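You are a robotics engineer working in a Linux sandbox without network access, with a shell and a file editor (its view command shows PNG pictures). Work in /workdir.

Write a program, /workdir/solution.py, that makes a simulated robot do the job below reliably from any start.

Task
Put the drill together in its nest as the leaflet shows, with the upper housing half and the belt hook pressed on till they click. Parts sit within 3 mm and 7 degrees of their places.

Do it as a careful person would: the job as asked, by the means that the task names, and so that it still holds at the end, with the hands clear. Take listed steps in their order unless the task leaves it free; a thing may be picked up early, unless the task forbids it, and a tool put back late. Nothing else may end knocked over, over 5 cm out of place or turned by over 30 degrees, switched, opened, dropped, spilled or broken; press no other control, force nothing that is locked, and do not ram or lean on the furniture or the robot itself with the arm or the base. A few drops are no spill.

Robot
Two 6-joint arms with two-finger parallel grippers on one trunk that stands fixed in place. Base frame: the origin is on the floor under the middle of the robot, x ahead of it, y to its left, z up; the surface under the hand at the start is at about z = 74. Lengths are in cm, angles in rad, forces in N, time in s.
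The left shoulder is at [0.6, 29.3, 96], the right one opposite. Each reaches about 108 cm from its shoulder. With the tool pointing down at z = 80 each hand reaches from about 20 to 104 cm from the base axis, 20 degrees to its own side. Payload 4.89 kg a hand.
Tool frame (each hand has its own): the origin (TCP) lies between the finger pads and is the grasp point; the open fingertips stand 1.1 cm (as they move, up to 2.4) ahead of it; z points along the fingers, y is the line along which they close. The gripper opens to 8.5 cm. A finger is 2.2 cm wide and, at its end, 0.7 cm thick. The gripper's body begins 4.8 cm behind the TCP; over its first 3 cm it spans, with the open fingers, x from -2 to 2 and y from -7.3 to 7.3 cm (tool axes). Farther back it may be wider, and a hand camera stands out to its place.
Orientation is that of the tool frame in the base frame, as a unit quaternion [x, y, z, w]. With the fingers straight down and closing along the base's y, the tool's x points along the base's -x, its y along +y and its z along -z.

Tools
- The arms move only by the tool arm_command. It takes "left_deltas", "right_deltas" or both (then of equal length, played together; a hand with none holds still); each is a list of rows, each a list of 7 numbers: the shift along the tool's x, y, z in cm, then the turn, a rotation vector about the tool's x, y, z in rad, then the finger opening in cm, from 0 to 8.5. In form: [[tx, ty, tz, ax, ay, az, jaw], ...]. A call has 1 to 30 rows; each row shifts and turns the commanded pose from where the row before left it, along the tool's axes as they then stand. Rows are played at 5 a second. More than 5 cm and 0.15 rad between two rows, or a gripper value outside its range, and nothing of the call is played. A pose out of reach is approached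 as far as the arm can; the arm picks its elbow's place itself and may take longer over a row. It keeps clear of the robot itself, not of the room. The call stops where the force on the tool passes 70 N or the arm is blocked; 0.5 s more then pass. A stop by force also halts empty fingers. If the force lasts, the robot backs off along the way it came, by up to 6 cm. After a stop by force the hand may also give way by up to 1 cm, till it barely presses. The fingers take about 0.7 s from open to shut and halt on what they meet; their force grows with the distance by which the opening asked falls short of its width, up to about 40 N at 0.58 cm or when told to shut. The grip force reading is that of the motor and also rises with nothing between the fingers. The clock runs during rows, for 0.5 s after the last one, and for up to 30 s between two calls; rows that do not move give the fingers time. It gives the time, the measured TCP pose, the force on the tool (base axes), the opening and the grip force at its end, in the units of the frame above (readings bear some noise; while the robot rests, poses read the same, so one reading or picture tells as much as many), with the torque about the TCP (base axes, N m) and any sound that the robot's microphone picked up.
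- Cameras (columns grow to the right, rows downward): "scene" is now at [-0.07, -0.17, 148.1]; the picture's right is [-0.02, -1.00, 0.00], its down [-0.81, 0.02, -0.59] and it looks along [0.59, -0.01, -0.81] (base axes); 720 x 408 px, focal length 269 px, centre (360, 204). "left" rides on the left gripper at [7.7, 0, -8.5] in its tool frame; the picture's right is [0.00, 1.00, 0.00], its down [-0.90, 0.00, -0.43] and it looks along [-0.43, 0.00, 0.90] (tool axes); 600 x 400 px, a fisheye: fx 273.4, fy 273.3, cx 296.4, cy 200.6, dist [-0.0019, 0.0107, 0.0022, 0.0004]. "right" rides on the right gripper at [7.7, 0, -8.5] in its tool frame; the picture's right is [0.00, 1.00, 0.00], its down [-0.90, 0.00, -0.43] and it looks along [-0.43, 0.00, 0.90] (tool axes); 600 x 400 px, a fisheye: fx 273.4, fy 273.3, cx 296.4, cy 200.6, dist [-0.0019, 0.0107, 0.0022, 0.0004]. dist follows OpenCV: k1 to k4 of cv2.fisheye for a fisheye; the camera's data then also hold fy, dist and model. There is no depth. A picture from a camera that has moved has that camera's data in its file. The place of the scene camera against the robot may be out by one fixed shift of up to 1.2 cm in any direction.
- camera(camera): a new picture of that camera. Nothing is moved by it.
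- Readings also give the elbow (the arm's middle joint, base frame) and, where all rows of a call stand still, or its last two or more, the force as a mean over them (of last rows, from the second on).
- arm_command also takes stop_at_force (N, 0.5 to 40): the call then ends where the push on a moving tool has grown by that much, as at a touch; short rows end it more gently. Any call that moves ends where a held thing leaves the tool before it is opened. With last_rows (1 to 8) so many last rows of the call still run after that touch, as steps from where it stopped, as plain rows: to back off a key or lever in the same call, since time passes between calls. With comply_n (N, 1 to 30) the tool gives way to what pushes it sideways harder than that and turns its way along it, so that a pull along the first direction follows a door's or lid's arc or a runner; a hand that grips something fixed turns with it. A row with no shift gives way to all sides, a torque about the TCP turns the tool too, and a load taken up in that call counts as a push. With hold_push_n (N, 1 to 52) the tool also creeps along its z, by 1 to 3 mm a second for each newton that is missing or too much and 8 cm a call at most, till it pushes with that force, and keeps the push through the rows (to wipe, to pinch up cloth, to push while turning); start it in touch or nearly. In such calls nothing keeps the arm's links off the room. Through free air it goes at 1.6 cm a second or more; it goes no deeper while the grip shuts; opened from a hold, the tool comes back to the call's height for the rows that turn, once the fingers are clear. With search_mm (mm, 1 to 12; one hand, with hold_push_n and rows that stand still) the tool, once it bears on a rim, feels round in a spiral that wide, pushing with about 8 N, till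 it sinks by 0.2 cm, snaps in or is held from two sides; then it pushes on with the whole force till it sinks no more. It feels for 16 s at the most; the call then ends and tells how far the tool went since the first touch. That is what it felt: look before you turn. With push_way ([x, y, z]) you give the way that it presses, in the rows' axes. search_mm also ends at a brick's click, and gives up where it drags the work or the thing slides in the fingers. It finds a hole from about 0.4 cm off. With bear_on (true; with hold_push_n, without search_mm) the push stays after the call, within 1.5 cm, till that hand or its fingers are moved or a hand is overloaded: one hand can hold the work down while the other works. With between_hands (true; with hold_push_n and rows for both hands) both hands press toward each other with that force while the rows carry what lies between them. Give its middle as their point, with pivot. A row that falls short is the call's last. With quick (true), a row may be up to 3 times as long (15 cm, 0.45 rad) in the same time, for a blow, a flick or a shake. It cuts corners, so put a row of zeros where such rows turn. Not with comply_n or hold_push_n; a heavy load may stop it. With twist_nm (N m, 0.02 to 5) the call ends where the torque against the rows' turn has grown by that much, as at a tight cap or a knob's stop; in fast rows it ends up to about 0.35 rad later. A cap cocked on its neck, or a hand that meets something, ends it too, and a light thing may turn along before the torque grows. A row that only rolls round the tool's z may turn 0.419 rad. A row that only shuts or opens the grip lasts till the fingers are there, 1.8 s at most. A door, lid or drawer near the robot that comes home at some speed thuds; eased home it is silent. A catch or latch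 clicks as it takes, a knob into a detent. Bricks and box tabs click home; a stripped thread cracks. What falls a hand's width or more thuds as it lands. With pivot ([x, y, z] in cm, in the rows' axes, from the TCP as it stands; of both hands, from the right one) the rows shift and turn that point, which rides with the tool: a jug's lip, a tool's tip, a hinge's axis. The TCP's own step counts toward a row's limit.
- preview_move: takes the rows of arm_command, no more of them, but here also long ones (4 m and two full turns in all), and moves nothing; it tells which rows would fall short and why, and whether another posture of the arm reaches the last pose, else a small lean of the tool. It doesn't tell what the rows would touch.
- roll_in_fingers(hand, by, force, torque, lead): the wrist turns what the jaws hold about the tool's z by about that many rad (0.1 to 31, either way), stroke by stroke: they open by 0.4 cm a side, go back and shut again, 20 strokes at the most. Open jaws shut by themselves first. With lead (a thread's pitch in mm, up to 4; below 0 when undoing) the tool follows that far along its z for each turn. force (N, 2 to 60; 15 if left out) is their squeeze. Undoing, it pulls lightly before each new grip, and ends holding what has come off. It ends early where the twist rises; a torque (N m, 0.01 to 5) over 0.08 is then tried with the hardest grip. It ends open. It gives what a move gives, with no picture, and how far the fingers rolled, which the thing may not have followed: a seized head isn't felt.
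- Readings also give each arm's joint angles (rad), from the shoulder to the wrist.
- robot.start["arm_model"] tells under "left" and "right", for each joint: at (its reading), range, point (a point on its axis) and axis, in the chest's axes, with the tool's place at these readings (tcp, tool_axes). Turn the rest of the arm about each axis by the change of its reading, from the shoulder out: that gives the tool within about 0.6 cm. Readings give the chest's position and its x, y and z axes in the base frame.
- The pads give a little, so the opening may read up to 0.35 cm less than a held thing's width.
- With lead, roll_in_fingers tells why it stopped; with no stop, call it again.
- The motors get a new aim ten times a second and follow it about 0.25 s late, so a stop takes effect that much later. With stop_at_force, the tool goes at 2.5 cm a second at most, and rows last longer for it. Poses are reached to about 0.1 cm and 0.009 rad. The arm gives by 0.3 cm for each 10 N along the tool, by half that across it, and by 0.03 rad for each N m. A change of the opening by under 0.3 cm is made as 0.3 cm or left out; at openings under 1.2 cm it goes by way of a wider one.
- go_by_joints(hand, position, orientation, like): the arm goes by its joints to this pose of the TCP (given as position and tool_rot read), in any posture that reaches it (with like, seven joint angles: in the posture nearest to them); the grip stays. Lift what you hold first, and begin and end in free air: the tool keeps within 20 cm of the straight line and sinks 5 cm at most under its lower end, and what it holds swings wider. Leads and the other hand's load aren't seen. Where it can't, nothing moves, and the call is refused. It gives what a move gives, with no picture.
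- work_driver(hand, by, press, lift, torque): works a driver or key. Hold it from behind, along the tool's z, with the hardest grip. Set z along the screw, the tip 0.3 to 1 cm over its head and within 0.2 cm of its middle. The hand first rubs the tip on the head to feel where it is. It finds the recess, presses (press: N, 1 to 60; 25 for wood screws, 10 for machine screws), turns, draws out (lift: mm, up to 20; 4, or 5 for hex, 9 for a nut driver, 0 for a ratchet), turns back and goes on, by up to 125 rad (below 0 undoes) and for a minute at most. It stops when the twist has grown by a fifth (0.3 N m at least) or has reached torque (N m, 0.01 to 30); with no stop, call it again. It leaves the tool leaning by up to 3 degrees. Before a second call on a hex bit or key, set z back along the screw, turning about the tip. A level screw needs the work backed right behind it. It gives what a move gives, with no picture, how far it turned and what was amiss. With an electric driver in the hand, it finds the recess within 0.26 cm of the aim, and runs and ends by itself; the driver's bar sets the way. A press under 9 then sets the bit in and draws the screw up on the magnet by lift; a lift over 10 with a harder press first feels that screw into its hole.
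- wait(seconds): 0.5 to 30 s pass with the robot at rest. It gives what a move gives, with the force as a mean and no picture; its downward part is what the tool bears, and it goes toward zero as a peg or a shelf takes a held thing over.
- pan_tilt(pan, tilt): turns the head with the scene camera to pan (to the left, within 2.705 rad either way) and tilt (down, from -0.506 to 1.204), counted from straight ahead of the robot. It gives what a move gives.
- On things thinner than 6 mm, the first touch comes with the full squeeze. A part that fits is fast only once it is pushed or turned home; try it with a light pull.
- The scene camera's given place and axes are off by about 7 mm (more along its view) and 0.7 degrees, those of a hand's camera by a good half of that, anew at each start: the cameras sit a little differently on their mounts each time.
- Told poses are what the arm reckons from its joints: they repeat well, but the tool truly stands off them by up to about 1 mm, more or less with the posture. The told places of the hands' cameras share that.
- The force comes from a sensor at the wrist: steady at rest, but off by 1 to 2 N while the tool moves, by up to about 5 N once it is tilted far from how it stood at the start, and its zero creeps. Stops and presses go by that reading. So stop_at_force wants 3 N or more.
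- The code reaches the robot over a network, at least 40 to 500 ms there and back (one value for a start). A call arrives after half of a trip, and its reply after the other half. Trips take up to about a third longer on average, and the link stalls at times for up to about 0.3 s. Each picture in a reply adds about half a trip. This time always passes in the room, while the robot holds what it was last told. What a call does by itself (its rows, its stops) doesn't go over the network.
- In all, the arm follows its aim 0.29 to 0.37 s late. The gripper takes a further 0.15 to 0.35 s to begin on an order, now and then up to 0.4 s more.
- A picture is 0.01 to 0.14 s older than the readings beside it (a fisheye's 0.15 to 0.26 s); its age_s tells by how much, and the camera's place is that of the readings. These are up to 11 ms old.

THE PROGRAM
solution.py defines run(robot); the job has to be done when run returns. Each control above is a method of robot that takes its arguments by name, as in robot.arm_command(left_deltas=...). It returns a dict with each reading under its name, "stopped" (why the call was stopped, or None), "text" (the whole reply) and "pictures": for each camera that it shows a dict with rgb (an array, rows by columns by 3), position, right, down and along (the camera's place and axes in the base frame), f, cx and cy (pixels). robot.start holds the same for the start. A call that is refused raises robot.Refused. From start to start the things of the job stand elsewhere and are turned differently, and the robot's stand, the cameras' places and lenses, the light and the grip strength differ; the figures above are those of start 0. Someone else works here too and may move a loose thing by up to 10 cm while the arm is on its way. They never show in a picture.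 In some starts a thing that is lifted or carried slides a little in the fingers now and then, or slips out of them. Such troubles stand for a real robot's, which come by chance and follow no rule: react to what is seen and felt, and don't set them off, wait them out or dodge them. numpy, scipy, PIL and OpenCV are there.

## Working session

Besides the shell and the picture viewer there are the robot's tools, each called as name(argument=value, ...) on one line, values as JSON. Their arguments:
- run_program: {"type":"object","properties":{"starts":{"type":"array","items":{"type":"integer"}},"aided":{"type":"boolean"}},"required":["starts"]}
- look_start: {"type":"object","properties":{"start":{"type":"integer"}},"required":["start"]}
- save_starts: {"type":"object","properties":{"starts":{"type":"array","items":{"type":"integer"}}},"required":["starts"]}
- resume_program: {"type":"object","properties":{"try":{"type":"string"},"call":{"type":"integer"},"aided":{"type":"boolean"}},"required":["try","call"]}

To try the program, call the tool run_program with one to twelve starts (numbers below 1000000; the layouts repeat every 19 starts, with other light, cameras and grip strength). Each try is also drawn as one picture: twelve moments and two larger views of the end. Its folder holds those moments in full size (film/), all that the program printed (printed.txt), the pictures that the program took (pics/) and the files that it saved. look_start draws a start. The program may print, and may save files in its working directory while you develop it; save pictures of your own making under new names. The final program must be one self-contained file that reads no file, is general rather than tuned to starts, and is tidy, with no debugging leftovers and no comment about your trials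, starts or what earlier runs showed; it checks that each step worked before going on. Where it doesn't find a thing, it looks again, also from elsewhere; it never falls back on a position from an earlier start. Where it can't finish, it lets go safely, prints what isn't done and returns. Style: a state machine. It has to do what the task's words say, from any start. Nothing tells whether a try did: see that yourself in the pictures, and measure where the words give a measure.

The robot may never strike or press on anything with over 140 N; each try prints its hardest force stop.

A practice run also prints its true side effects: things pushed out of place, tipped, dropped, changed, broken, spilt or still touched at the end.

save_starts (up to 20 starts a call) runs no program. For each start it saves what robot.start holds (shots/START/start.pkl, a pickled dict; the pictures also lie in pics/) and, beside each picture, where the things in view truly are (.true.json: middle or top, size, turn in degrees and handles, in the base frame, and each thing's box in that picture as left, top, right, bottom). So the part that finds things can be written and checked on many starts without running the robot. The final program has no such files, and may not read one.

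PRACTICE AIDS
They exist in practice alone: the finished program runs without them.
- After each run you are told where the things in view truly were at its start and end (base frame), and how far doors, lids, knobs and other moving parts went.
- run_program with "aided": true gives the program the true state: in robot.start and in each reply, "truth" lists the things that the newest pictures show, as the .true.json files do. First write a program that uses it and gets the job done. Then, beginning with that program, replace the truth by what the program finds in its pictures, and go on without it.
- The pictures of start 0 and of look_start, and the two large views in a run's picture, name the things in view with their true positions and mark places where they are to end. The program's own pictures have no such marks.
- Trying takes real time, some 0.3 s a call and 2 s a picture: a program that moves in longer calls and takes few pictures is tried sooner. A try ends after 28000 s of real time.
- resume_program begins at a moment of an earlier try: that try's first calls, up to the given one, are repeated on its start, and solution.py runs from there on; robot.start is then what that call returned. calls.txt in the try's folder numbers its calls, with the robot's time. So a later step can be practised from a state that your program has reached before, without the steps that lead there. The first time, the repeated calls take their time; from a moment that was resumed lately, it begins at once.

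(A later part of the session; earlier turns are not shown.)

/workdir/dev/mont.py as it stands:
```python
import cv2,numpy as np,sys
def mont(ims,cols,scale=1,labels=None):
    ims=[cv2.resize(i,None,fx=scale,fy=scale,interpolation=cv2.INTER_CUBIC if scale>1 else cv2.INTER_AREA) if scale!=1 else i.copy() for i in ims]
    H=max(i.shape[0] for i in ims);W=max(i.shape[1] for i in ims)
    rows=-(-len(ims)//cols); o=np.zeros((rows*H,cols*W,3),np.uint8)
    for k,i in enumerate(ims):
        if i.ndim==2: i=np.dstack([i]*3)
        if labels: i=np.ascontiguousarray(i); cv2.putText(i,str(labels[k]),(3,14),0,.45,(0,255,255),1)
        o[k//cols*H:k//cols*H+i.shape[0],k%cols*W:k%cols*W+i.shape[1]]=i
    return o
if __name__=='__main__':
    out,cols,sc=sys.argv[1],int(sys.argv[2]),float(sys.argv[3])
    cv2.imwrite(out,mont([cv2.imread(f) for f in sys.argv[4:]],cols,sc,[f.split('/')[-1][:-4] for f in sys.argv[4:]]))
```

```bash
cd /workdir && cat src/h_work.py src/i_job.py
```

```text
# ----------------------------------------------------------------------------
# What the robot can do: look, take, put down and press.
# ----------------------------------------------------------------------------

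# Where the hands look from, in the frame of the nest: x, y and the turn of the tool.
SURVEY = {"right": [(14, 7, 60), (38, 7, 10), (36, -15, -20), (10, -15, 0)],
          "left": [(-10, -15, 0), (-34, -15, 20), (-36, 7, -10), (-10, 5, -60)]}


def pointing_down(place, height, yaw):
    return shift(place[0], place[1], height) @ turn("z", yaw) @ DOWN


class Worker:
    """The two arms, and the scene that they see and change."""

    def __init__(self, robot):
        readings = dict(robot.start)
        self.robot, self.scene = robot, Scene()
        self.arms = [Arm(robot, name, readings) for name in ("left", "right")]
        self.planner = Planner(self.scene, self.arms)
        self.first_views = [arm.view_of(robot.start["pictures"][arm.name]) for arm in self.arms]

    # Moving about

    def park(self, arm):
        place = pointing_down((35, 58 * arm.side), 103, 0)
        if apart(arm.pose, place)[0] > 2:
            arm.travel(place, self.scene.bodies())

    def use(self, arm):
        """Make room for one arm."""
        for other in self.arms:
            if other is not arm:
                self.park(other)

    def within_reach(self, arm, pose, obstacles):
        """The pose, drawn back towards the arm as far as it has to be."""
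        back = -turn("z", arm.posture(pose).pan)[:3, 0]
        for distance in (0, 3, 6, 9, 13, 18):
            nearer = shift(*back * distance) @ pose
            if arm.can_be_at(nearer, obstacles, 1.2):
                return nearer
        return None

    def look_from(self, arm, pose):
        self.use(arm)
        arm.travel(pose, self.scene.bodies())
        return arm.look()

    # Looking

    def look_over_bench(self, arm, height=20.0, yaw=0.0):
        """Pictures of this arm's side of the bench."""
        self.use(arm)
        poses = [pointing_down(carry(self.scene.fixture.pose, (x, y, 0)), TABLE + height, angle + yaw)
                 for x, y, angle in SURVEY[arm.name]]
        poses = [self.within_reach(arm, pose, self.scene.bodies()) for pose in poses]
        return [self.look_from(arm, pose) for pose in poses if pose is not None]

    def calibrate(self, arm, views):
        """Find how a camera sits from the fixtures and the fingers; gives the fixtures' pose."""
        fixture = Body(self.scene.fixture.shape, self.scene.fixture.pose)
        fixture.pose[2, 3] = TABLE
        fit(views, [fixture], [leeway(1.5, 0.02, 0.05, 1.5)], (12, 12, 10, 8, 6, 4, 3, 2, 2), mounts=[arm.mount])
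        fingers = Body(pads_shape(views[-1].opening), SAME, held=True, name="fingers")
        fit(views, [fixture, fingers], [leeway(0.5, 0.15, 0.1, 0.5), leeway(0.03, 0.02, 0.02, 0.02)],
            (5, 4, 3, 2, 2, 1.5, 1.5), mounts=[arm.mount])
        return fixture.pose

    def viewpoints(self, arm, part, pose):
        """Two poses of the tool from which a part shows well, and from different sides."""
        body, obstacles = Body(part.shape, pose), self.scene.bodies(part)
        top = carry(pose, part.shape.corners)[:, 2].max()
        height = max(CRUISE + 1.3, top + (5 if part.small else 9))
        points = carry(pose, part.shape.skin[part.shape.skin_seen(carry(inverse(pose), body.middle + 30 * UP))[0][::3]])
        options = []
        for yaw in range(-180, 180, 30):
            tool = self.within_reach(arm, pointing_down(body.middle, height, yaw), obstacles + [body])
            if tool is not None:
                eye = (tool @ inverse(TOOL_IN_CAMERA))[:3, 3]
                shown = np.ones(len(points), bool)
                for other in obstacles:
                    back = inverse(other.pose)
                    shown &= ~other.shape.hides(carry(back, points), carry(back, eye))
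                options.append((shown.mean() + 2 * arm.ease(tool) - 0.03 * np.linalg.norm(eye - body.middle),
                                unit(eye - body.middle), tool))
        if len(options) < 2:
            return None
        pair = max(itertools.combinations(options, 2),
                   key=lambda p: p[0][0] + p[1][0] + 1.5 * min(np.linalg.norm(p[0][1] - p[1][1]), 0.75))
        return sorted((option[2] for option in pair), key=lambda tool: apart(tool, arm.pose)[1])

    def look_round(self, place):
        """Two pictures of the surroundings of a place."""
        arm = self.nearest_arm(place)
        self.use(arm)
        if arm.jaw < OPEN:
            arm.set_jaw(OPEN)
        pan = arm.posture(pointing_down(place, TABLE + 16, 0)).pan
        poses = [self.within_reach(arm, pointing_down(place, TABLE + 16, pan + yaw), self.scene.bodies())
                 for yaw in (-60, 60)]
        return [self.look_from(arm, pose) for pose in poses if pose is not None]

    def look_closely(self, arm, part):
        """Two close pictures of a part."""
        self.use(arm)
        if arm.jaw < OPEN:
            arm.set_jaw(OPEN)
        tools = self.viewpoints(arm, part, part.pose)
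        if tools is None:
            raise Setback(f"the {arm.name} hand cannot get a look at the {part.name}")
        return [self.look_from(arm, tool) for tool in tools]

    def measure(self, part, views):
        """Take a part's pose from close views of it; tells whether they show it."""
        scene = self.scene
        match = scene.match_at(part, part.middle, 0.8, scene.backdrops(part, views))
        note("measure", part, match.pose, quality=match.quality, share=match.share)
        if match.quality < 0.42:
            return False
        part.lies_at(match.pose)
        return True

    def nearest_arm(self, place):
        return max(self.arms, key=lambda arm: arm.side * place[1])

    # Taking

    def still_there(self, plan):
        """Go above a part and look at it once more."""
        arm, part = plan.arm, plan.part
        before = part.pose @ plan.grip.pose @ shift(z=-APPROACH)
        view = self.look_from(arm, shift(z=arm.lift_needed(before, CRUISE)) @ before)
        self.scene.review([view], part)
        seen = Body(part.shape, part.pose)
        fit([view], [seen], [leeway(0.3, 0.01, 0.1, 4)], (6, 4, 3, 2, 1.5), self.scene.bodies(part))
        distance, angle = apart(seen.pose, part.pose)
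        match = self.scene.match_of(part, seen.pose, [view])
        note("relook", part, seen.pose, distance=distance, angle=angle, quality=match.quality, share=match.share)
        if match.share < 0.25:
            return True
        if match.quality < 0.3 or distance > 0.35 or angle > 6:
            return False
        part.lies_at(seen.pose)
        return True

    def grasp(self, plan):
        """Go down to a part, close the fingers on it and lift it."""
        arm, part, grip = plan.arm, plan.part, plan.grip
        tool = part.pose @ grip.pose
        before = tool @ shift(z=-APPROACH)
        arm.set_jaw(plan.opening)
        if arm.move(before, stride=1.0, stop_at_force=10):
            raise Setback(f"the hand met something above the {part.name}")
        arm.settle(before)
        arm.move(tool @ inverse(before) @ arm.pose, stride=0.45, stop_at_force=6)
        if apart(arm.pose, tool)[0] > 0.3:
            raise Setback(f"the fingers did not get down to the {part.name}")
        held = inverse(arm.pose) @ part.pose
        arm.set_jaw(grip.width - 0.9)
        note("grasp", part, part.pose, miss=(inverse(tool) @ arm.pose)[:3, 3], width=arm.width, want=grip.width, force=arm.reading("grasp_force"))
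        if not self.holds(plan):
            raise Setback(f"the fingers did not close on the {part.name}")
        arm.load = Body(part.shape, between_pads(held, grip), held=True)
        part.lost(part.middle)
        if (arm.move(shift(z=3) @ arm.pose, stride=0.8, rest=0)
                or arm.move(shift(z=arm.lift_needed(arm.pose, CRUISE)) @ arm.pose, stride=2.0)):
            raise Setback(f"the {part.name} did not come up")

    @staticmethod
    def holds(plan):
        return -0.5 < plan.arm.width - plan.grip.width < 0.25 and plan.arm.reading("grasp_force") > 8

    def measure_load(self, plan, view):
        """See how the part sits in the fingers. It may have slid or turned between them."""
        arm, part, scene = plan.arm, plan.part, self.scene
        if not self.holds(plan):
            raise Setback(f"the {part.name} has slipped out")
        load, expected = arm.load, arm.load.pose
        fit([view], [load], [np.r_[0.15, 0.02, 0.02, np.radians([0.4, 3, 0.4])]], (5, 4, 3, 2, 1.5), scene.bodies())
        match = scene.match_of(part, load.pose_in(view), [view])
        pinch = inverse(expected) @ shift(z=finger_reach(arm.width) - 0.4)
        reach = 1.0 if part.small else 1.5
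        slides = np.arange(-reach, reach + 0.01, reach / 5)
        guesses = np.array([view.tool @ shift(x, 0, z) @ expected @ pinch @ turn("y", angle) @ inverse(pinch)
                            for x in slides for z in slides for angle in range(-30, 31, 5)])
        found = locate(part.shape, guesses, scene.backdrops(part, [view]), scene.bodies(), leeway(0.08, 0.08, 1.5, 1.5))
        slid = Body(part.shape, between_pads(inverse(view.tool) @ found.pose, plan.grip), held=True)
        fit([view], [slid], [np.r_[0.3, 0.02, 0.3, np.radians([0.4, 5, 0.4])]], (3, 2, 1.5), scene.bodies())
        other = scene.match_of(part, slid.pose_in(view), [view])
        moved = np.linalg.norm(((load.pose - expected) @ pinch)[:3, 3])
        note("in hand", part, load.pose_in(view), moved=((load.pose - expected) @ pinch)[:3, 3], turned=np.degrees(step_between(expected, load.pose)[4]), quality=match.quality, share=match.share,
             free=((slid.pose - expected) @ pinch)[:3, 3], freeturn=np.degrees(step_between(expected, slid.pose)[4]), q2=other.quality, views=[view])
        if other.quality > match.quality + (0.1 if moved < 0.2 else -0.03):
            load.pose, match = slid.pose, other
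        if match.quality < 0.25:
            raise Setback(f"the {part.name} sits in the fingers in a way that cannot be made out")

    # Putting

    def lower_onto(self, plan, height):
        """Bring the load to a height over its target, then down till it touches.
        Gives how far short of the target it stays."""
        arm = plan.arm
        entry = shift(z=height) @ plan.tool_at_target()
        if arm.move(entry, stride=0.6, stop_at_force=8):
            return plan.height_left()
        arm.settle(entry)
        note("entry", plan.part, arm.pose @ arm.load.pose, miss=step_between(entry, arm.pose)[:3], save=True)
        stopped = arm.move(shift(z=-height - 0.35) @ arm.pose, stride=0.2, stop_at_force=6)
        note("touch", plan.part, arm.pose @ arm.load.pose, left=plan.height_left(), stopped=bool(stopped), force=arm.force)
        return plan.height_left()

    def let_go(self, plan):
        arm = plan.arm
        plan.part.lies_at(arm.pose @ arm.load.pose)
        arm.load = None
        arm.set_jaw(plan.grip.width + LET_GO)
        self.withdraw(arm)

    @staticmethod
    def withdraw(arm):
        """Back out along the fingers, then rise."""
        back = arm.pose @ shift(z=-APPROACH)
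        arm.move(back, stride=0.7, rest=0)
        arm.move(shift(z=max(3.0, arm.lift_needed(back, CRUISE))) @ back, stride=2.0)

    def aim(self, plan):
        """Carry the load over its place, and measure both from there."""
        arm, part, scene = plan.arm, plan.part, self.scene
        base = scene.fixture if part is scene.lower else scene.lower
        hover = shift(z=part.travel + 2) @ plan.tool_at_target()
        asides = [shift(*hover[:3, 3] + 3 * UP) @ turn("z", yaw) @ pose_of(rotation=hover[:3, :3]) for yaw in (55, -55)]
        asides = [pose for pose in asides if arm.can_be_at(pose, scene.bodies(), 1.2)
                  and abs(arm.posture(pose).roll - arm.posture(hover).roll) < 90]
        views = [self.look_from(arm, pose) for pose in sorted(asides, key=lambda p: apart(p, arm.pose)[1])[:1] + [hover]]
        self.measure_load(plan, views[-1])
        others = scene.bodies(base) + [arm.load]
        seen = Body(base.shape, base.pose)
        fit(views, [seen], [leeway(0.2, 0.03, 0.2, 0.5)], (5, 4, 3, 2, 1.5), others)
        first = seen.pose
        fit(views[-1:], [seen], [leeway(0.1, 0.003, 0.03, 0.2)], (2, 1.5, 1.5), others)
        note("base", base, seen.pose, both=step_between(base.pose, first)[:3], last=step_between(first, seen.pose)[:3], views=views)
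        plan.target = seen.pose @ inverse(base.pose) @ plan.target
        return views

    def make_sure_of_room(self, plan, views):
        """Check that nothing has come to lie where the load and the hand have to go."""
        scene, arm = self.scene, plan.arm
        scene.review(views)
        for part in scene.parts:
            if not part.found and part is not plan.part:
                for match in scene.search(part, views)[:1]:
                    if match.quality > 0.55 and match.share > 0.5:
                        part.lies_at(match.pose)
        if (any(gap(Body(plan.part.shape, plan.target), other, 0.3) < 0.3 for other in scene.loose())
                or not self.planner.can_put(arm, plan.tool_at_target(), plan.grip, scene.bodies(), -0.15)):
            raise Setback(f"there is no room to put the {plan.part.name} down")

    def measure_seat(self, part, views):
        """How far a part is from its place, in cm and degrees, and how well it was seen."""
        scene = self.scene
        if part is not scene.lower and not scene.upper.seated:
            fit(views, [scene.lower], [leeway(0.1, 0.03, 0.2, 0.4)], (3, 2, 1.5), scene.bodies(scene.lower))
        guesses = np.array([nudged(part.pose, np.r_[offset, 0, 0, 0])
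                            for offset in itertools.product((-0.3, 0, 0.3), repeat=3)])
        near = Body(part.shape, part.pose)
        fit(views, [near], [leeway(0.15, 0.1, 2, 2)], (4, 3, 2, 2, 1.5), scene.bodies(part))
        match = scene.match_of(part, near.pose, views)
        other = locate(part.shape, guesses, scene.backdrops(part, views), scene.bodies(part), leeway(0.5, 0.5, 8, 8))
        first = match.quality
        if other.quality > match.quality + 0.08:
            match = other
        part.lies_at(match.pose)
        distance, angle = min((apart(part.pose @ twin, scene.goal_of(part)) for twin in part.twins),
                              key=lambda off: off[1])
        note("seat", part, part.pose, off=(inverse(scene.goal_of(part)) @ part.pose)[:3, 3], angle=angle, q=first, q2=other.quality, views=views)
        return distance, angle, match.quality

    def feel_in(self, plan):
        """Feel round for the pocket with the load."""
        arm = plan.arm
        arm.play([np.zeros(6)] * 2, hold_push_n=10, search_mm=3, push_way=[float(v) for v in -arm.pose[2, :3]])
        note("search", plan.part, arm.pose @ arm.load.pose, off=step_between(plan.target, arm.pose @ arm.load.pose)[:3], text=True)


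def between_pads(held, grip):
    """A part's pose in the tool once the pads have centred it and turned it square."""
    pinched = grip.pose @ shift(z=finger_reach(grip.width) - 0.4)
    miss = held @ pinched
    square = spin(np.cross(miss[:3, 1], (0, 1, 0))) @ miss[:3, :3]
    return pose_of(miss[:3, 3] * (1, 0, 1), square) @ inverse(pinched)
# ----------------------------------------------------------------------------
# The job, as a state machine.
# ----------------------------------------------------------------------------

State = enum.Enum("State", "FIND_BENCH SURVEY CHOOSE SEARCH INSPECT TAKE SET_ASIDE PUT_IN "
                           "PRESS CHECK RECOVER FINISH DONE")

SEARCH_ORDER = (0, 8, 1, 4, 6, 2, 7, 9, 3, 5)   # The plainest parts first.
MOST_TRIES = 10
MOST_SETBACKS = 25


class Job(Worker):
    """Each state is a method of the same name that gives the next state."""

    def __init__(self, robot):
        super().__init__(robot)
        self.part = self.plan = None
        self.final = False
        self.setbacks = 0

    def run(self, state=State.FIND_BENCH):
        while state is not State.DONE:
            try:
                state = getattr(self, state.name.lower())()
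            except (Setback, self.robot.Refused) as setback:
                print(f"{state.name}: {setback}")
                self.setbacks += 1
                if state is State.FINISH:
                    break
                state = State.RECOVER if self.setbacks < MOST_SETBACKS else State.FINISH
        self.report()

    def find_bench(self):
        """Find the nest and the leaflet, from higher up if the first pictures do not do."""
        scene, views = self.scene, list(self.first_views)
        for x, y in ((50, 20), (50, 35), (56, 12), (None, None)):
            fixture = scene.find_fixture(views)
            if fixture.quality > 0.4:
                scene.fixture.lies_at(fixture.pose)
                leaflet = scene.find_leaflet(views)
                if leaflet.quality > 0.5 and leaflet.share > 0.15:
                    scene.leaflet.lies_at(leaflet.pose)
                    return State.SURVEY
            if x is not None:
                views += [self.look_from(arm, pointing_down((x, y * arm.side), 108, 0)) for arm in self.arms]
        return State.FINISH

    def survey(self):
        """Look over the bench, calibrate both cameras on the way, and find the parts."""
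        scene, views, poses = self.scene, [], []
        for arm, first in zip(self.arms, self.first_views):
            own = [first] + self.look_over_bench(arm)
            poses.append(self.calibrate(arm, own))
            views += own
        scene.fixture.pose = between(*poses, 2)[0]
        scene.fixture.pose[2, 3] = TABLE
        for arm, pose in zip(self.arms, poses):
            arm.mount.bias += scene.fixture.position - pose[:3, 3]
        scene.leaflet.lies_at(scene.find_leaflet(views).pose)
        for part in (scene.parts[i] for i in SEARCH_ORDER):
            matches = scene.search(part, views)
            if matches:
                note("survey", part, matches[0].pose, quality=matches[0].quality, merits=np.array([m.merit for m in matches[:2]]))
            if matches and matches[0].quality > 0.4:
                part.lies_at(matches[0].pose)
            elif matches:
                part.lost(carry(matches[0].pose, part.shape.middle))
        return State.CHOOSE

    def choose(self):
        """Pick the part to deal with next: a missing one, one in the way, or the next step's."""
        scene = self.scene
        step = next((p for p in scene.parts if not p.seated), None)
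        if step is None:
            return State.FINISH
        missing = [scene.parts[i] for i in SEARCH_ORDER if not scene.parts[i].found]
        in_the_way = [p for p in scene.loose(step) if gap(p, self.planner.room_for_drill(), 1.0) < 1.0]
        self.part = (missing + in_the_way + [step])[0]
        self.final = self.part is step
        self.part.tries += 1
        note("choose", self.part, None, save=True)
        if self.part.tries > MOST_TRIES:
            return State.FINISH
        return State.SEARCH if missing else State.INSPECT

    def search(self):
        """Look for a part round where it was last seen, then all over the bench."""
        part = self.part
        rounds = [lambda: self.look_round(part.last_seen)] if part.last_seen is not None else []
        rounds += [lambda yaw=yaw: [view for arm in self.arms for view in self.look_over_bench(arm, 23, yaw)]
                   for yaw in (35, -35)]
        for look in rounds:
            views = look()
            self.scene.review(views)
            for match in self.scene.search(part, views)[:3]:
                part.lies_at(match.pose)
                if self.measure(part, self.look_closely(self.nearest_arm(part.middle), part)):
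                    return State.CHOOSE
                part.found = False
        print(f"The {part.name} is nowhere to be seen.")
        return State.FINISH

    def inspect(self):
        """Measure the part and its neighbours from close by, and plan the move."""
        part, scene = self.part, self.scene
        plan = self.planner.for_part(part, self.final, scene.bodies(part))
        views = self.look_closely(plan.arm if plan else self.nearest_arm(part.middle), part)
        scene.review(views, part)
        if not self.measure(part, views):
            part.lost(part.middle)
            return State.CHOOSE
        for other in scene.loose(part):
            if other.small and gap(part, other, 4) < 4:
                self.measure(other, views)
        if not all(p.found for p in scene.parts):
            return State.CHOOSE
        self.plan = self.planner.for_part(part, self.final, scene.bodies(part))
        if self.plan:
            return State.TAKE
        self.part, self.final = self.planner.blocker(part, self.final), False
        if self.part is None or self.part.tries > MOST_TRIES:
            raise Setback(f"there is no way to take the {part.name}")
        self.part.tries += 1
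        return State.INSPECT

    def take(self):
        plan = self.plan
        if not self.still_there(plan):
            plan.part.lost(plan.part.middle)
        if not all(p.found for p in self.scene.parts):
            return State.CHOOSE
        self.grasp(plan)
        self.measure_load(plan, plan.arm.look())
        return State.PUT_IN if plan.final else State.SET_ASIDE

    def set_aside(self):
        """Lay the load on its free spot."""
        plan = self.plan
        view = self.look_from(plan.arm, shift(z=4) @ plan.tool_at_target())
        self.measure_load(plan, view)
        self.make_sure_of_room(plan, [view])
        if self.lower_onto(plan, 0.6) > 0.6:
            raise Setback(f"something is under the {plan.part.name}")
        self.let_go(plan)
        return State.CHOOSE

    def put_in(self):
        """Lower the load into its place, feeling for it if it catches on a rim."""
        plan, part = self.plan, self.plan.part
        for _ in range(2):
            self.make_sure_of_room(plan, self.aim(plan))
            if self.lower_onto(plan, part.travel + 0.3) > part.proud + 0.2:
                self.feel_in(plan)
            if plan.height_left() < part.proud + 0.2:
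                self.let_go(plan)
                part.seated = True
                return State.PRESS if part.proud else State.CHECK
            plan.arm.move(shift(z=part.travel + 1) @ plan.arm.pose, stride=0.8)
        raise Setback(f"the {part.name} does not go in")

    def press(self):
        return State.CHECK

    def check(self):
        """See whether the part sits in its place."""
        part, scene = self.part, self.scene
        views = self.look_closely(self.plan.arm, part)
        distance, angle, quality = self.measure_seat(part, views)
        scene.review(views)
        if quality < 0.25:
            part.lost(part.middle)
        elif distance > 0.22 or angle > 5:
            part.seated = False
        print(f"{part.name}: {'in place' if part.seated else 'not in place'}, "
              f"{10 * distance:.1f} mm and {angle:.1f} degrees off")
        return State.CHOOSE

    def recover(self):
        """Get the hands clear, and lay down what is still held."""
        if not self.scene.leaflet.found:
            return State.FIND_BENCH
        if self.plan is None:
            return State.CHOOSE if any(p.found for p in self.scene.parts) else State.SURVEY
        plan, arm = self.plan, self.plan.arm
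        if arm.load and self.holds(plan):
            arm.move(shift(z=max(2.0, arm.lift_needed(arm.pose, CRUISE))) @ arm.pose, stride=1.0)
            plan.target, plan.final = self.planner.spot_for_load(plan), False
            if plan.target is None:
                raise Setback(f"there is no spot for the {plan.part.name}")
            arm.travel(shift(z=4) @ plan.tool_at_target(), self.scene.bodies())
            self.lower_onto(plan, 2.0)
            self.let_go(plan)
            return State.CHOOSE
        if arm.load:
            plan.part.lost(arm.pose[:3, 3])
            arm.load = None
        if arm.lift_needed(arm.pose, CRUISE + 2) > 0:
            arm.set_jaw(max(plan.opening, arm.width))
            self.withdraw(arm)
        return State.CHOOSE

    def finish(self):
        """Let go of anything held, at the height of what is under it, and get the hands clear."""
        for arm in self.arms:
            if arm.load:
                arm.move(shift(z=TABLE - arm.bodies_at(arm.pose)[1].lowest()) @ arm.pose, stride=0.4, stop_at_force=5)
                self.let_go(self.plan)
            self.park(arm)
        return State.DONE

    def report(self):
        left = [part.name for part in self.scene.parts if not part.seated]
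        print(f"Not done: {', '.join(left)}." if left else "The drill is put together.")


def run(robot):
    Job(robot).run()
```

```bash
cd /workdir && cat src/d_search.py dev/spy.py dev/x2.py dev/build.py dev/lib.py
```

```text
# ----------------------------------------------------------------------------
# Searching the pictures for things.
# ----------------------------------------------------------------------------

# Colours relative to the mat on the table, as logarithms: brightness and its spread,
# red over green, green over blue, and the spreads of saturation and of hue.
COLOURS = {
    "table": (-0.05, 0.2, 0.0, 0.0, 0.018, 0.018),
    "glow": (-0.3, 0.3, 0.08, 0.07, 0.07, 0.025),
    "plate": (0.12, 0.23, 0.06, 0.06, 0.022, 0.022),
    "cream": (0.42, 0.27, 0.1, 0.16, 0.04, 0.02),
    "paper": (0.55, 0.25, 0.08, 0.11, 0.05, 0.03),
    "white": (0.52, 0.24, 0.08, 0.09, 0.035, 0.022),
    "metal": (-0.08, 0.38, 0.07, 0.06, 0.03, 0.024),
    "black": (-0.85, 0.24, 0.06, 0.05, 0.03, 0.028),
    "dark": (-0.72, 0.22, -0.01, 0.03, 0.07, 0.07),
    "yellow": (0.17, 0.3, 0.13, 0.38, 0.17, 0.04),
    "gold": (-0.4, 0.3, -0.05, -0.1, 0.3, 0.12),
    "blue": (-0.15, 0.24, -0.36, -0.35, 0.16, 0.06),
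    "green": (-0.48, 0.35, -0.36, 0.3, 0.22, 0.11),
    "ember": (-0.15, 0.26, 0.8, 0.58, 0.28, 0.1),
    "red": (-0.35, 0.26, 1.12, 0.16, 0.33, 0.07),
    "orange": (-0.25, 0.45, 0.49, 1.35, 0.55, 0.13),
}


def likelihood(tints, colour):
    """The logarithm of how likely each pixel's tint is for a colour."""
    light, light_spread, a, b, along, across = COLOURS[colour]
    u, v = map(float, unit((a + 1e-6, b)))
    da, db = tints[1] - a, tints[2] - b
    square = (((tints[0] - light) / light_spread) ** 2 + ((da * u + db * v) / along) ** 2
              + ((db * u - da * v) / across) ** 2)
    return -5 * np.log1p(square / 7) - float(np.log(light_spread * along * across))


def grown(image, pixels):
    return cv2.dilate(image, np.ones((2 * pixels + 1,) * 2, np.uint8))


class Backdrop:
    """What a view would show if only the known bodies were there."""

    def __init__(self, view, bodies):
        self.view = view
        faces, planes, colours = self.draw(bodies)
        rays = view.local_rays() @ np.float32(view.camera[:3, :3].T)
        planes = np.float32(np.c_[planes[:, :3], planes[:, :3] @ view.eye + planes[:, 3]])[faces]
        slopes = np.minimum(np.einsum("ijk,ijk->ij", planes[..., :3], rays), -1e-3)
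        self.ranges = -planes[..., 3] / slopes * view.free()
        names, labels = np.unique(colours, return_inverse=True)
        masks = {name: np.uint8(labels == i)[faces] for i, name in enumerate(names)}
        masks["glow"] = masks["table"] & grown(masks.get("orange", masks["table"] * 0), 30)
        mat = (masks["table"] & view.free() > 0) & (self.ranges < 1.8 * (view.eye[2] - TABLE))
        logs = np.log(cv2.GaussianBlur(np.float32(view.rgb), (0, 0), 0.6) + 10)
        logs -= np.median(logs[mat if mat.sum() > 500 else view.free() > 0][::7], axis=0)
        self.tints = logs.mean(2), logs[..., 0] - logs[..., 1], logs[..., 1] - logs[..., 2]
        self.plain = np.float32(view.free() & (1 - grown(masks.get("paper", masks["table"] * 0), 6)))
        self.seams = np.float32(grown(faces, 2) != cv2.erode(faces, np.ones((5, 5), np.uint8)))
        self.busy = cv2.GaussianBlur(np.hypot(*view.edge_fields()) ** 2 * (1 - self.seams), (0, 0), 2)
        self.expected = np.full(faces.shape, -1, np.float32)
        for name in COLOURS:
            usual = grown(masks[name], 2) * (1.2 - 2 * self.busy).clip(0, 1) if name in masks else 0
            self.expected = np.maximum(self.expected, likelihood(self.tints, name) - 3 * (1 - usual))

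    def draw(self, bodies):
        """The image of face numbers, with each face's plane and colour."""
        view, found = self.view, []
        for body in bodies:
            shape, pose = body.shape, body.pose_in(view)
            points = carry(pose, shape.face_points)
            pixels = np.int32(view.pixels(points).clip(-2000, 2000) * 8)
            planes = shape.face_planes @ inverse(pose)
            for i in np.flatnonzero(planes @ np.r_[view.eye, 1] > 0):
                span = slice(*shape.face_starts[i:i + 2])
                found.append((points[span, 2].max() + 0.1 * planes[i, 2], pixels[span], planes[i],
                              shape.face_colours[i]))
        found.sort(key=lambda face: face[0])
        faces = np.zeros(view.rgb.shape[:2], np.uint16)
        for number, face in enumerate(found, 1):
            cv2.fillPoly(faces, [face[1]], number, shift=3)
        return faces, np.array([np.r_[UP, -TABLE]] + [f[2] for f in found]), ["table"] + [f[3] for f in found]

    def hints(self, colour, window=np.s_[:, :]):
        """From -1 to 1: how much better a colour explains each pixel than the backdrop."""
        odds = likelihood([t[window] for t in self.tints], colour)
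        return np.tanh((odds - self.expected[window]) / 2.5) * self.plain[window]

    def edges(self, window=np.s_[:, :]):
        """The edges as two fields, the cosine and sine of twice their direction."""
        weights = self.plain[window] * (1 - 0.6 * self.seams[window])
        return [field[window] * weights for field in self.view.edge_fields()]


class Evidence:
    """The signs of a shape around a place in one view."""

    def __init__(self, backdrop, shape, place, reach):
        self.view, self.shape = backdrop.view, shape
        distance = np.linalg.norm(place - self.view.eye)
        self.scale = self.view.focal[0] / distance
        half = 1.3 * self.scale * reach + 4
        size = np.array(self.view.rgb.shape[1::-1])
        middle = self.view.pixels(place)
        self.low = np.int32(middle - half).clip(0, size - 8)
        high = np.int32(middle + half).clip(self.low + 8, size)
        window = np.s_[self.low[1]:high[1], self.low[0]:high[0]]
        self.maps = backdrop.edges(window) + [backdrop.hints(c, window) for c in shape.colours]
        self.ranges = np.pad(backdrop.ranges[window][1:-1, 1:-1], 1)
        self.blurred = functools.lru_cache(maxsize=2)(self.blur)

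    def blur(self, blur):
        """The maps, blurred by a length in space; edges keep their height."""
        sigma = max(blur * self.scale, 0.6)
        maps = np.array([cv2.GaussianBlur(m, (0, 0), sigma) for m in self.maps])
        maps[:2] *= np.hypot(sigma, 0.9) / 0.9
        maps[:2] /= np.maximum(np.hypot(*maps[:2]), 1)
        return maps.reshape(len(maps), -1)

    def measure(self, poses, marks, blur):
        """For each pose: the colour signs and the area in sight, the edge signs and
        the length of edge in sight, and the whole area."""
        local = np.float32(inverse(self.view.camera) @ poses)
        maps, looked_up = self.blurred(blur), []
        for rows in marks:
            points = carry(local, rows[..., :3])
            pixels = self.view.image_of(points)
            cells = np.int32(pixels + 0.5 - self.low).clip(0, np.array(self.ranges.shape[::-1]) - 1)
            cells = cells[..., 1] * self.ranges.shape[1] + cells[..., 0]
            distances = np.sqrt(np.einsum("...k,...k", points, points))
            looked_up.append((pixels, cells, distances < self.ranges.ravel()[cells] + 0.3 + 2 * blur))
        (_, skin, skin_shown), (starts, edge, edge_shown), (ends, _, _) = looked_up
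        areas, lengths = marks[0][..., 3] * skin_shown, marks[1][..., 3] * edge_shown
        du, dv = np.moveaxis(ends - starts, -1, 0)
        along = (maps[0][edge] * (dv * dv - du * du) - maps[1][edge] * 2 * du * dv) / (du * du + dv * dv + 1e-9)
        colour = maps[2 + np.int32(marks[0][..., 4]), skin]
        sums = colour * areas, areas, along * lengths, lengths, marks[0][..., 3]
        return np.array([s.sum(-1) for s in sums])

    def roughly(self, poses, blur):
        sights = np.einsum("nji,nj->ni", poses[:, :3, :3], self.view.eye - poses[:, :3, 3]) - self.shape.middle
        keys, which = np.unique(np.int8(np.round(4 * unit(sights))), axis=0, return_inverse=True)
        marks = zip(*(self.shape.marks_towards(tuple(key)) for key in keys))
        return self.measure(poses, [np.array(rows)[which.ravel()] for rows in marks], blur)

    def exactly(self, pose):
        marks = self.shape.marks(carry(inverse(pose), self.view.eye))
        return self.measure(pose[None], [rows[None] for rows in marks], 0.0)[:, 0]


class Match:
    """How well a pose of a shape agrees with the evidence."""

    def __init__(self, pose, evidence):
        self.pose = pose
        weights = unit([e.scale for e in evidence]) ** 2
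        sums = weights @ np.array([e.exactly(pose) for e in evidence])
        self.merit = merit(evidence[0].shape, sums)
        colour, area, edges, length, whole = sums
        self.share = area / (whole + 0.01)
        self.quality = 0.5 * colour / (area + 0.3) + edges / (length + 1)


def merit(shape, sums):
    colour, _, edges, length, _ = sums
    return colour + (0.3 + 0.04 * shape.radius) * (edges - 0.15 * length)


def nudged_all(poses, steps):
    moved = poses.copy()
    moved[:, :3, 3] += steps[:, :3]
    moved[:, :3, :3] = spin(steps[:, 3:]) @ poses[:, :3, :3]
    return moved


def best_distinct(shape, poses, merits, count, distance):
    """The best poses that differ from each other."""
    corners = carry(poses, shape.middle + (shape.high - shape.low) / 2 * np.array([[1, 1, 1], [1, -1, -1], [-1, 1, -1]]))
    left, chosen = np.argsort(-merits), []
    while len(left) and len(chosen) < count:
        chosen.append(left[0])
        left = left[np.linalg.norm(corners[left] - corners[left[0]], axis=2).max(1) > distance]
    return poses[chosen]


def coarseness(shape):
    return 0.17 + 0.03 * np.linalg.norm(shape.high - shape.low)


def locate(shape, guesses, backdrops, others, freedom):
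    """The best match of a shape near the guessed poses. freedom tells how far its
    height and lean may be from the guesses."""
    middles = carry(guesses, shape.middle[None])[:, 0]
    place = middles.mean(0)
    radius = np.linalg.norm(shape.high - shape.low) / 2
    reach = radius + np.linalg.norm(middles - place, axis=1).max() + 0.5
    evidence = [Evidence(b, shape, place, reach) for b in backdrops]
    weights = unit([e.scale for e in evidence]) ** 2

    def merits(poses, blur):
        return np.concatenate([
            sum(w * merit(shape, e.roughly(poses[i:i + 1500], blur)) for w, e in zip(weights, evidence))
            for i in range(0, len(poses), 1500)])

    random = np.random.default_rng(0)
    blur, poses = coarseness(shape), guesses
    for count in (16, 8, 4):
        poses = best_distinct(shape, poses, merits(poses, blur), count, 2.5 * blur)
        spread = np.minimum(freedom, 1.2 * blur * np.repeat([1, 1.2 / radius], 3))
        for _ in range(3):
            steps = random.normal(size=(len(poses), 36, 6)) * spread
            tried = merits(nudged_all(np.repeat(poses, 36, 0), steps.reshape(-1, 6)), blur)
            best = np.argsort(-tried.reshape(-1, 36), axis=1)[:, :5, None]
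            poses = nudged_all(poses, np.take_along_axis(steps, best, 1).mean(1))
            poses[:, 2, 3] += (TABLE - 0.1 - carry(poses, shape.corners)[..., 2].min(1)).clip(0)
        blur /= 2
    matches = []
    for pose in best_distinct(shape, poses, merits(poses, blur), 3, 4 * blur):
        body = Body(shape, pose)
        first = np.clip(3 * blur * max(e.scale for e in evidence), 3, 12)
        fit([b.view for b in backdrops], [body], [np.minimum(freedom, leeway(4 * blur, 4 * blur, 6, 6))],
            np.geomspace(first, 1.5, 6), others)
        matches.append(Match(body.pose, evidence))
    return max(matches, key=lambda match: match.merit)


def likely_places(shape, backdrops, plane, count):
    """Where on a plane over the bench the colours and edges of a shape gather."""
    size = np.sort(shape.high - shape.low)[1:].prod() ** 0.5
    cell = 0.25 + size / 30
    grid = carry(plane, np.stack(np.meshgrid(*(np.arange(*span, cell) for span in BENCH), [0]), -1)[:, :, 0])
    total, weight = 0.0, 1e-6
    for backdrop in backdrops:
        view = backdrop.view
        signs = np.max([backdrop.hints(c) for c in shape.colours], axis=0).clip(0)
        signs += backdrop.busy
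        pixels, distances = view.pixels(grid), np.linalg.norm(grid - view.eye, axis=2)
        shown = view.sample(backdrop.ranges * backdrop.plain, pixels, cv2.INTER_NEAREST) > distances - 0.5
        total += view.sample(cv2.GaussianBlur(signs, (0, 0), 1), pixels) * shown / distances ** 3
        weight += shown / distances ** 3
    near, far = (cv2.GaussianBlur(total / weight, (0, 0), share * size / cell) for share in (0.3, 0.8))
    signs = np.float32(near - far)
    peaks = np.argwhere(signs == grown(signs, int(0.5 * size / cell) + 1))
    return [grid[i, j] for i, j in peaks[np.argsort(-signs[tuple(peaks.T)])[:count]]]
import pickle, os, re, time
np.set_printoptions(precision=2,suppress=True,linewidth=170)
class Spy:
    def __init__(s,r,n=0): s.r=r; s.start=r.start; s.Refused=r.Refused; s.T={}; s.n=n; s.last=r.start; s.keys=set(r.start)
    def __getattr__(s,k):
        def f(**a):
            s.n+=1; rep=getattr(s.r,k)(**a)
            if k!='camera': s.last=rep
            for t in rep.get('truth') or []: s.T[t['name']]=t
            new={q:rep[q] for q in rep if q not in s.keys and q not in('truth','stopped','text') and not q.startswith(('left_','right_'))}
            if new: out('   NEW',s.n,str(new)[:300])
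            if rep.get('stopped') and 'as much as was asked' not in rep['stopped']: out('   STOP',s.n,rep['stopped'][:200])
            return rep
        return f
TRACE=open('trace.txt','w'); LOG=[]; J=[None]
def out(*a): print(*a,file=TRACE,flush=True)
_print=print
def print(*a,**k):
    _print(*a,**k)
    if 'file' not in k: _print('##',*a,file=TRACE,flush=True)
def state(w):
    p=w.plan; P=w.scene.parts
    return dict(m=[(a.mount.pose,a.mount.bias,a.offset,a.jaw,a.load and a.load.pose) for a in w.arms],b=[(b.pose,b.found,b.seated,b.last_seen) for b in [w.scene.fixture,w.scene.leaflet]+P],
      plan=p and (w.arms.index(p.arm),P.index(p.part),p.grip.pose,p.grip.width,p.opening,p.target,p.final),part=w.part and P.index(w.part),final=w.final,n=w.robot.n)
def restore(w,d):
    P=w.scene.parts
    if d['plan']:
        a,p,g,wd,o,t,f=d['plan']; w.plan=Plan(w.arms[a],P[p],Grip(g,wd,0,f),o,t,f)
    for a,(p,b,o,j,l) in zip(w.arms,d['m']):
        a.mount.pose,a.mount.bias,a.offset,a.jaw=p,b,o,j
        if l is not None: a.load=Body(w.plan.part.shape,l,True)
    for b,(p,f,s,l) in zip([w.scene.fixture,w.scene.leaflet]+P,d['b']): b.pose,b.found,b.seated,b.last_seen=p,f,s,l
    w.part=None if d['part'] is None else P[d['part']]; w.final=d['final']
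def note(tag,part,pose,save=False,views=None,text=False,**k):
    w=J[0]; s=f"{w.robot.n:3} {tag} {(part.name or '').replace('housing ','').split()[-2:][0][:7]}"
    for a,b in k.items(): s+=f' {a}='+(f'{b:.2f}' if isinstance(b,(float,np.floating)) or getattr(b,'ndim',1)==0 else str(b))
    t=w.robot.T.get(part.name)
    if t and pose is not None and tag not in('entry','touch','search','grasp'): s+=f" | e-t{carry(pose,part.shape.middle)-t['centre']} t{t['tilt']}"
    if text: s+=' | '+' '.join(l for l in w.robot.last['text'].split('\n') if not re.match(r'(left_|right_|time|chest|head|truth)',l))[:400]
    out(s)
    if save: pickle.dump(state(w),open(f'state_{w.robot.n}.pkl','wb'))
    if views:
        LOG.append(dict(tag=tag,n=w.robot.n,name=part.name,pose=pose,state=state(w),truth=dict(w.robot.T),views=[dict(rgb=v.rgb,reading=v.reading,hand=[a.mount for a in w.arms].index(v.mount),opening=v.opening,focal=v.focal,centre=v.centre,distortion=v.distortion) for v in views]))
        pickle.dump(LOG[-1],open('views.pkl','ab'))
def start(robot,resume=None):
    d=resume and pickle.load(open(resume,'rb'))
    if d:
        st=dict(robot.start); st['pictures']={h:robot.camera(camera=h)['pictures'][h] for h in('left','right')}
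    spy=Spy(robot,d['n']+2 if d else 0)
    if d: spy.start=st
    w=J[0]=Job(spy)
    if d: restore(w,d)
    return w
def run(robot): start(robot).run()
def run(robot):
    w=start(robot)
    w.press=lambda: State.DONE
    w.run()
import sys,glob
src=''.join(open(f).read().rstrip('\n')+'\n\n\n' for f in sorted(glob.glob('/workdir/src/*.py')))
for extra in sys.argv[1:]: src+=open(extra).read()+'\n\n'
open('/workdir/solution.py','w').write(src.rstrip('\n')+'\n')
compile(src,'solution.py','exec')
import sys,pickle,glob,json,os
sys.path.insert(0,'/workdir/dev')
for _f in sorted(glob.glob('/workdir/src/*.py')): exec(compile(open(_f).read(),_f,'exec'))
def note(*a,**k): pass
from mont import mont
np.set_printoptions(precision=3,suppress=True,linewidth=160)
def load(f,ba=True):
    L=pickle.load(open(f'/workdir/runs/{f}/log.pkl','rb')); M={'left':Mount(),'right':Mount()}
    V=[]
    for l in L:
        v=View(l['pic'],M[l['hand']],l['w']); v.tag=l['tag']; v.truth={t['name']:t for t in l['truth'] or []}; v.l=l; V.append(v)
    if os.path.exists(f'/workdir/runs/{f}/cal.pkl'):
        C=pickle.load(open(f'/workdir/runs/{f}/cal.pkl','rb'))
        for h in M: M[h].pose=C[h][0]
        for v in V: v.F=C[v.l['hand']][1]
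    elif os.path.exists(f'/workdir/runs/{f}/mount.pkl'): V[0].mount.pose=pickle.load(open(f'/workdir/runs/{f}/mount.pkl','rb'))
    elif ba and os.path.exists(f'/workdir/runs/{f}/ba.pkl'):
        x=pickle.load(open(f'/workdir/runs/{f}/ba.pkl','rb'))[0]
        if np.linalg.norm(x[:3])<1: V[0].mount.pose=pose_of(x[:3],spin(x[3:]))
    return V
def gam(i,g=.7): return (255*(i/255.)**g).astype(np.uint8)
def overlay(view,bodies,sc=3,crop=None,others=(),g=.7,size=None,mask=None,dots=True):
    im=gam(view.rgb,g)[...,::-1]
    if crop is not None:
        c,r=crop; c=np.asarray(c); px=view.pixels(c); rp=int(r*273/np.linalg.norm(c-view.eye))+1; x0,y0=int(px[0])-rp,int(px[1])-rp
        if size: sc=size/(2*rp)
        im=cv2.warpAffine(im,np.array([[sc,0,-x0*sc+(sc-1)/2],[0,sc,-y0*sc+(sc-1)/2]]),(int(round(2*rp*sc)),)*2,flags=cv2.INTER_CUBIC)
    else: x0=y0=0; im=cv2.resize(im,None,fx=sc,fy=sc,interpolation=cv2.INTER_CUBIC)
    im=np.ascontiguousarray(im)
    for k,b in enumerate(bodies):
        s=edges_in_view(view,b,list(others)+list(bodies))
        for p in (view.pixels(carry(b.pose_in(view),b.shape.points[s]))-[x0,y0])*sc+(sc-1)/2:
            cv2.circle(im,(int(p[0]*16),int(p[1]*16)),12 if sc>2 else 6,[(255,0,255),(0,255,0),(255,255,0),(0,0,255)][k%4],-1,shift=4)
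    return im
def fitparams(make,th,groups,reaches=(4,3,2,1.5,1.5),mounts=(),sig=.3,fixed=(),lens=False,verbose=True,mask=None):
    """make(th)->Shape ; groups: list of (views, body, leeway, others). Optimises shape parameters, poses, mounts."""
    th=dict(th); names=[k for k in th if k not in fixed]; th0=dict(th); nb=len(groups); pri=[g[1].pose.copy() for g in groups]
    spread=np.concatenate([g[2] for g in groups]+[leeway(.6,.6,.7,.7)]*len(mounts)+[np.full(len(names),sig)]+([np.array([3,3,3,.02])] if lens else []))
    K=1/np.maximum(spread,1e-5)**2; k0=6*(nb+len(mounts)); tot=np.zeros(4)
    for reach in reaches:
        sh=make(th); dS=[(make({**th,n:th[n]+1e-3}).segments-sh.segments)/1e-3 for n in names]
        dP=np.array([d[sh.index,0]*(1-sh.share[:,None])+d[sh.index,1]*sh.share[:,None] for d in dS]).reshape(len(names),len(sh.index),3)
        R=[];Mi=[];W=[]
        for i,(views,b,_,others) in enumerate(groups):
            b.shape=sh
            for v in views:
                s=edges_in_view(v,b,others)
                if len(s)<4: continue
                pose=b.pose_in(v); pts,px,n,sl=edge_geometry(v,pose,sh,s); off,sure=edge_offsets(v,px,n,reach)
                row=np.zeros((len(s),len(spread))); fr=v.tool[:3,:3] if b.held else np.eye(3)
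                row[:,6*i:6*i+6]=np.c_[sl@fr,np.cross(pts-pose[:3,3],sl)@fr]
                if v.mount in mounts:
                    k=6*(nb+list(mounts).index(v.mount)); fr=v.told[:3,:3]; row[:,k:k+6]=-np.c_[sl@fr,np.cross(pts-v.eye,sl)@fr]
                row[:,k0:k0+len(names)]=np.einsum('pnk,nk->np',dP[:,s],sl@pose[:3,:3])
                if lens:
                    d=px-v.centre; row[:,-4:]=np.c_[n,(d*n).sum(1)/273,(d*n).sum(1)*(d**2).sum(1)/273**2]
                R.append(row);Mi.append(off);W.append(sure*.5)
        R=np.vstack(R);Mi=np.concatenate(Mi);W=np.concatenate(W)
        drift=np.concatenate([step_between(p,g[1].pose) for p,g in zip(pri,groups)]+[step_between(np.eye(4),m.pose) for m in mounts]+[np.array([th[n]-th0[n] for n in names])]+([tot] if lens else []))
        st=np.zeros(len(spread))
        for sc in (.7*reach,.4*reach,.3*reach):
            w=W/(1+((Mi-R@st)/sc)**2)**2; H=(R.T*w)@R+np.diag(K); st=np.linalg.solve(H,R.T@(w*Mi)-K*drift)
        for t,c in zip([g[1] for g in groups]+list(mounts),st[:k0].reshape(-1,6)): t.pose=nudged(t.pose,c)
        for n,d in zip(names,st[k0:]): th[n]+=d
        if lens:
            tot+=st[-4:]
            for v in {id(v):v for g in groups for v in g[0]}.values(): v.centre=v.centre+st[-4:-2]; v.focal=v.focal+st[-2]; v.distortion=v.distortion+[st[-1],0,0,0]
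    sh=make(th)
    for g in groups: g[1].shape=sh
    if verbose:
        sd=np.sqrt(np.diag(np.linalg.inv(H)))[k0:]
        print('res',np.median(abs(Mi[W>.3])).round(2),'n',len(Mi),'lens',tot if lens else '')
        print(', '.join(f"{n}={th[n]:.2f}"+('?' if e>.03 else '') for n,e in zip(names,sd)))
        for g in groups: print(' pose',g[1].pose[:3,3],Rotation.from_matrix(g[1].pose[:3,:3]).as_euler('xyz',degrees=True))
        for m in mounts: print(' mount',m.pose[:3,3],np.degrees(step_between(np.eye(4),m.pose)[3:]))
    return th
RUNS=[r.split('/')[-1] for r in sorted(glob.glob('/workdir/runs/01[012]_start*'),key=lambda r:int(r.split('start')[1]))]
def err(p,pose,t):
    c=carry(pose,p.shape.middle); d=c-t['centre']
    best=None
    for tw in p.twins:
        R=(pose@tw)[:3,:3]; tilt=np.degrees(np.arccos(np.clip(R[2,2],-1,1))); yaw=(heading(R[:,0])-t['yaw']+180)%360-180
        if 'drive' in p.name: tilt=t['tilt']
        if abs(R[2,0])>.9: yaw=0
        e=abs(tilt-t['tilt'])+abs(yaw)
        if best is None or e<best[0]: best=(e,tilt-t['tilt'],yaw)
    return d,best[1],best[2]
```

View /workdir/runs/014_start0/film.png

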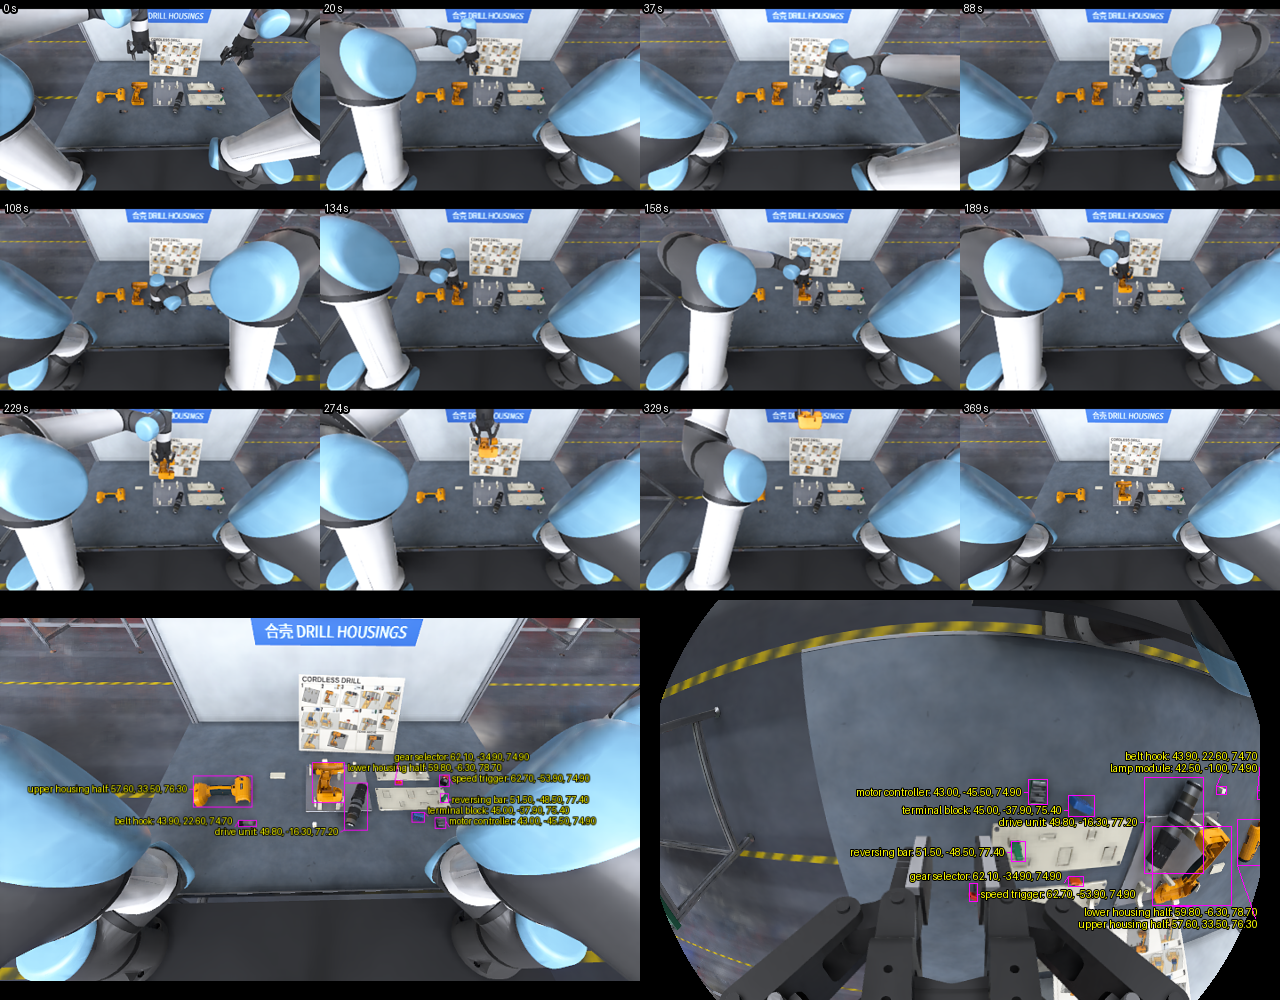

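```bash
cd /workdir && ls runs/014_start0 runs/014_start0/pics runs/014_start0/film; sed -n 60,80p runs/014_start0/calls.txt | cut -c1-200; cat runs/014_start0/printed.txt | tail -8 | cut -c1-300
```

```text
runs/014_start0:
calls.txt
film
film.png
pics
printed.txt
solution.py
state_18.pkl
state_38.pkl
state_42.pkl
state_65.pkl
state_73.pkl
trace.txt
views.pkl

runs/014_start0/film:
00_0s.png
01_20s.png
02_37s.png
03_88s.png
04_108s.png
05_134s.png
06_158s.png
07_189s.png
08_229s.png
09_274s.png
10_329s.png
11_369s.png

runs/014_start0/pics:
000_left.json
000_left.png
000_right.json
000_right.png
000_scene.json
000_scene.png
004_left.json
004_left.png
007_left.json
007_left.png
009_left.json
009_left.png
012_left.json
012_left.png
016_right.json
016_right.png
019_right.json
019_right.png
021_right.json
021_right.png
024_right.json
024_right.png
027_right.json
027_right.png
029_right.json
029_right.png
032_right.json
032_right.png
042_right.json
042_right.png
044_right.json
044_right.png
058_left.json
058_left.png
061_left.json
061_left.png
063_left.json
063_left.png
073_left.json
073_left.png
075_left.json
075_left.png
078_left.json
078_left.png
089_left.json
089_left.png
091_left.json
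091_left.png
60 150.1 s arm_command
61 150.2 s camera
62 152.9 s arm_command
63 153.9 s arm_command
64 155.0 s arm_command
65 156.1 s arm_command
66 158.2 s arm_command
67 161.8 s arm_command
68 164.2 s arm_command
69 167.2 s arm_command
70 167.2 s camera
71 170.2 s arm_command
72 170.2 s camera
73 172.9 s arm_command
74 175.3 s arm_command
75 178.6 s arm_command
76 181.1 s arm_command
77 182.8 s arm_command
78 189.3 s arm_command
79 195.8 s arm_command
80 202.4 s arm_command
RECOVER: the left arm has no free way
RECOVER: the left arm has no free way
RECOVER: the left arm has no free way
RECOVER: the left arm has no free way
RECOVER: the left arm has no free way
RECOVER: the left arm has no free way
RECOVER: the left arm has no free way
Not done: lower housing half, drive unit, speed trigger, motor controller, terminal block, lamp module, gear selector, reversing bar, upper housing half, belt hook.
```

```bash
cd /workdir && python dev/mont.py v/a.png 2 1.3 runs/014_start0/pics/075_left.png runs/014_start0/pics/078_left.png runs/014_start0/pics/089_left.png runs/014_start0/pics/091_left.png; cat dev/mont.py
```

```text
import cv2,numpy as np,sys
def mont(ims,cols,scale=1,labels=None):
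    ims=[cv2.resize(i,None,fx=scale,fy=scale,interpolation=cv2.INTER_CUBIC if scale>1 else cv2.INTER_AREA) if scale!=1 else i.copy() for i in ims]
    H=max(i.shape[0] for i in ims);W=max(i.shape[1] for i in ims)
    rows=-(-len(ims)//cols); o=np.zeros((rows*H,cols*W,3),np.uint8)
    for k,i in enumerate(ims):
        if i.ndim==2: i=np.dstack([i]*3)
        if labels: i=np.ascontiguousarray(i); cv2.putText(i,str(labels[k]),(3,14),0,.45,(0,255,255),1)
        o[k//cols*H:k//cols*H+i.shape[0],k%cols*W:k%cols*W+i.shape[1]]=i
    return o
if __name__=='__main__':
    out,cols,sc=sys.argv[1],int(sys.argv[2]),float(sys.argv[3])
    cv2.imwrite(out,mont([cv2.imread(f) for f in sys.argv[4:]],cols,sc,[f.split('/')[-1][:-4] for f in sys.argv[4:]]))
```

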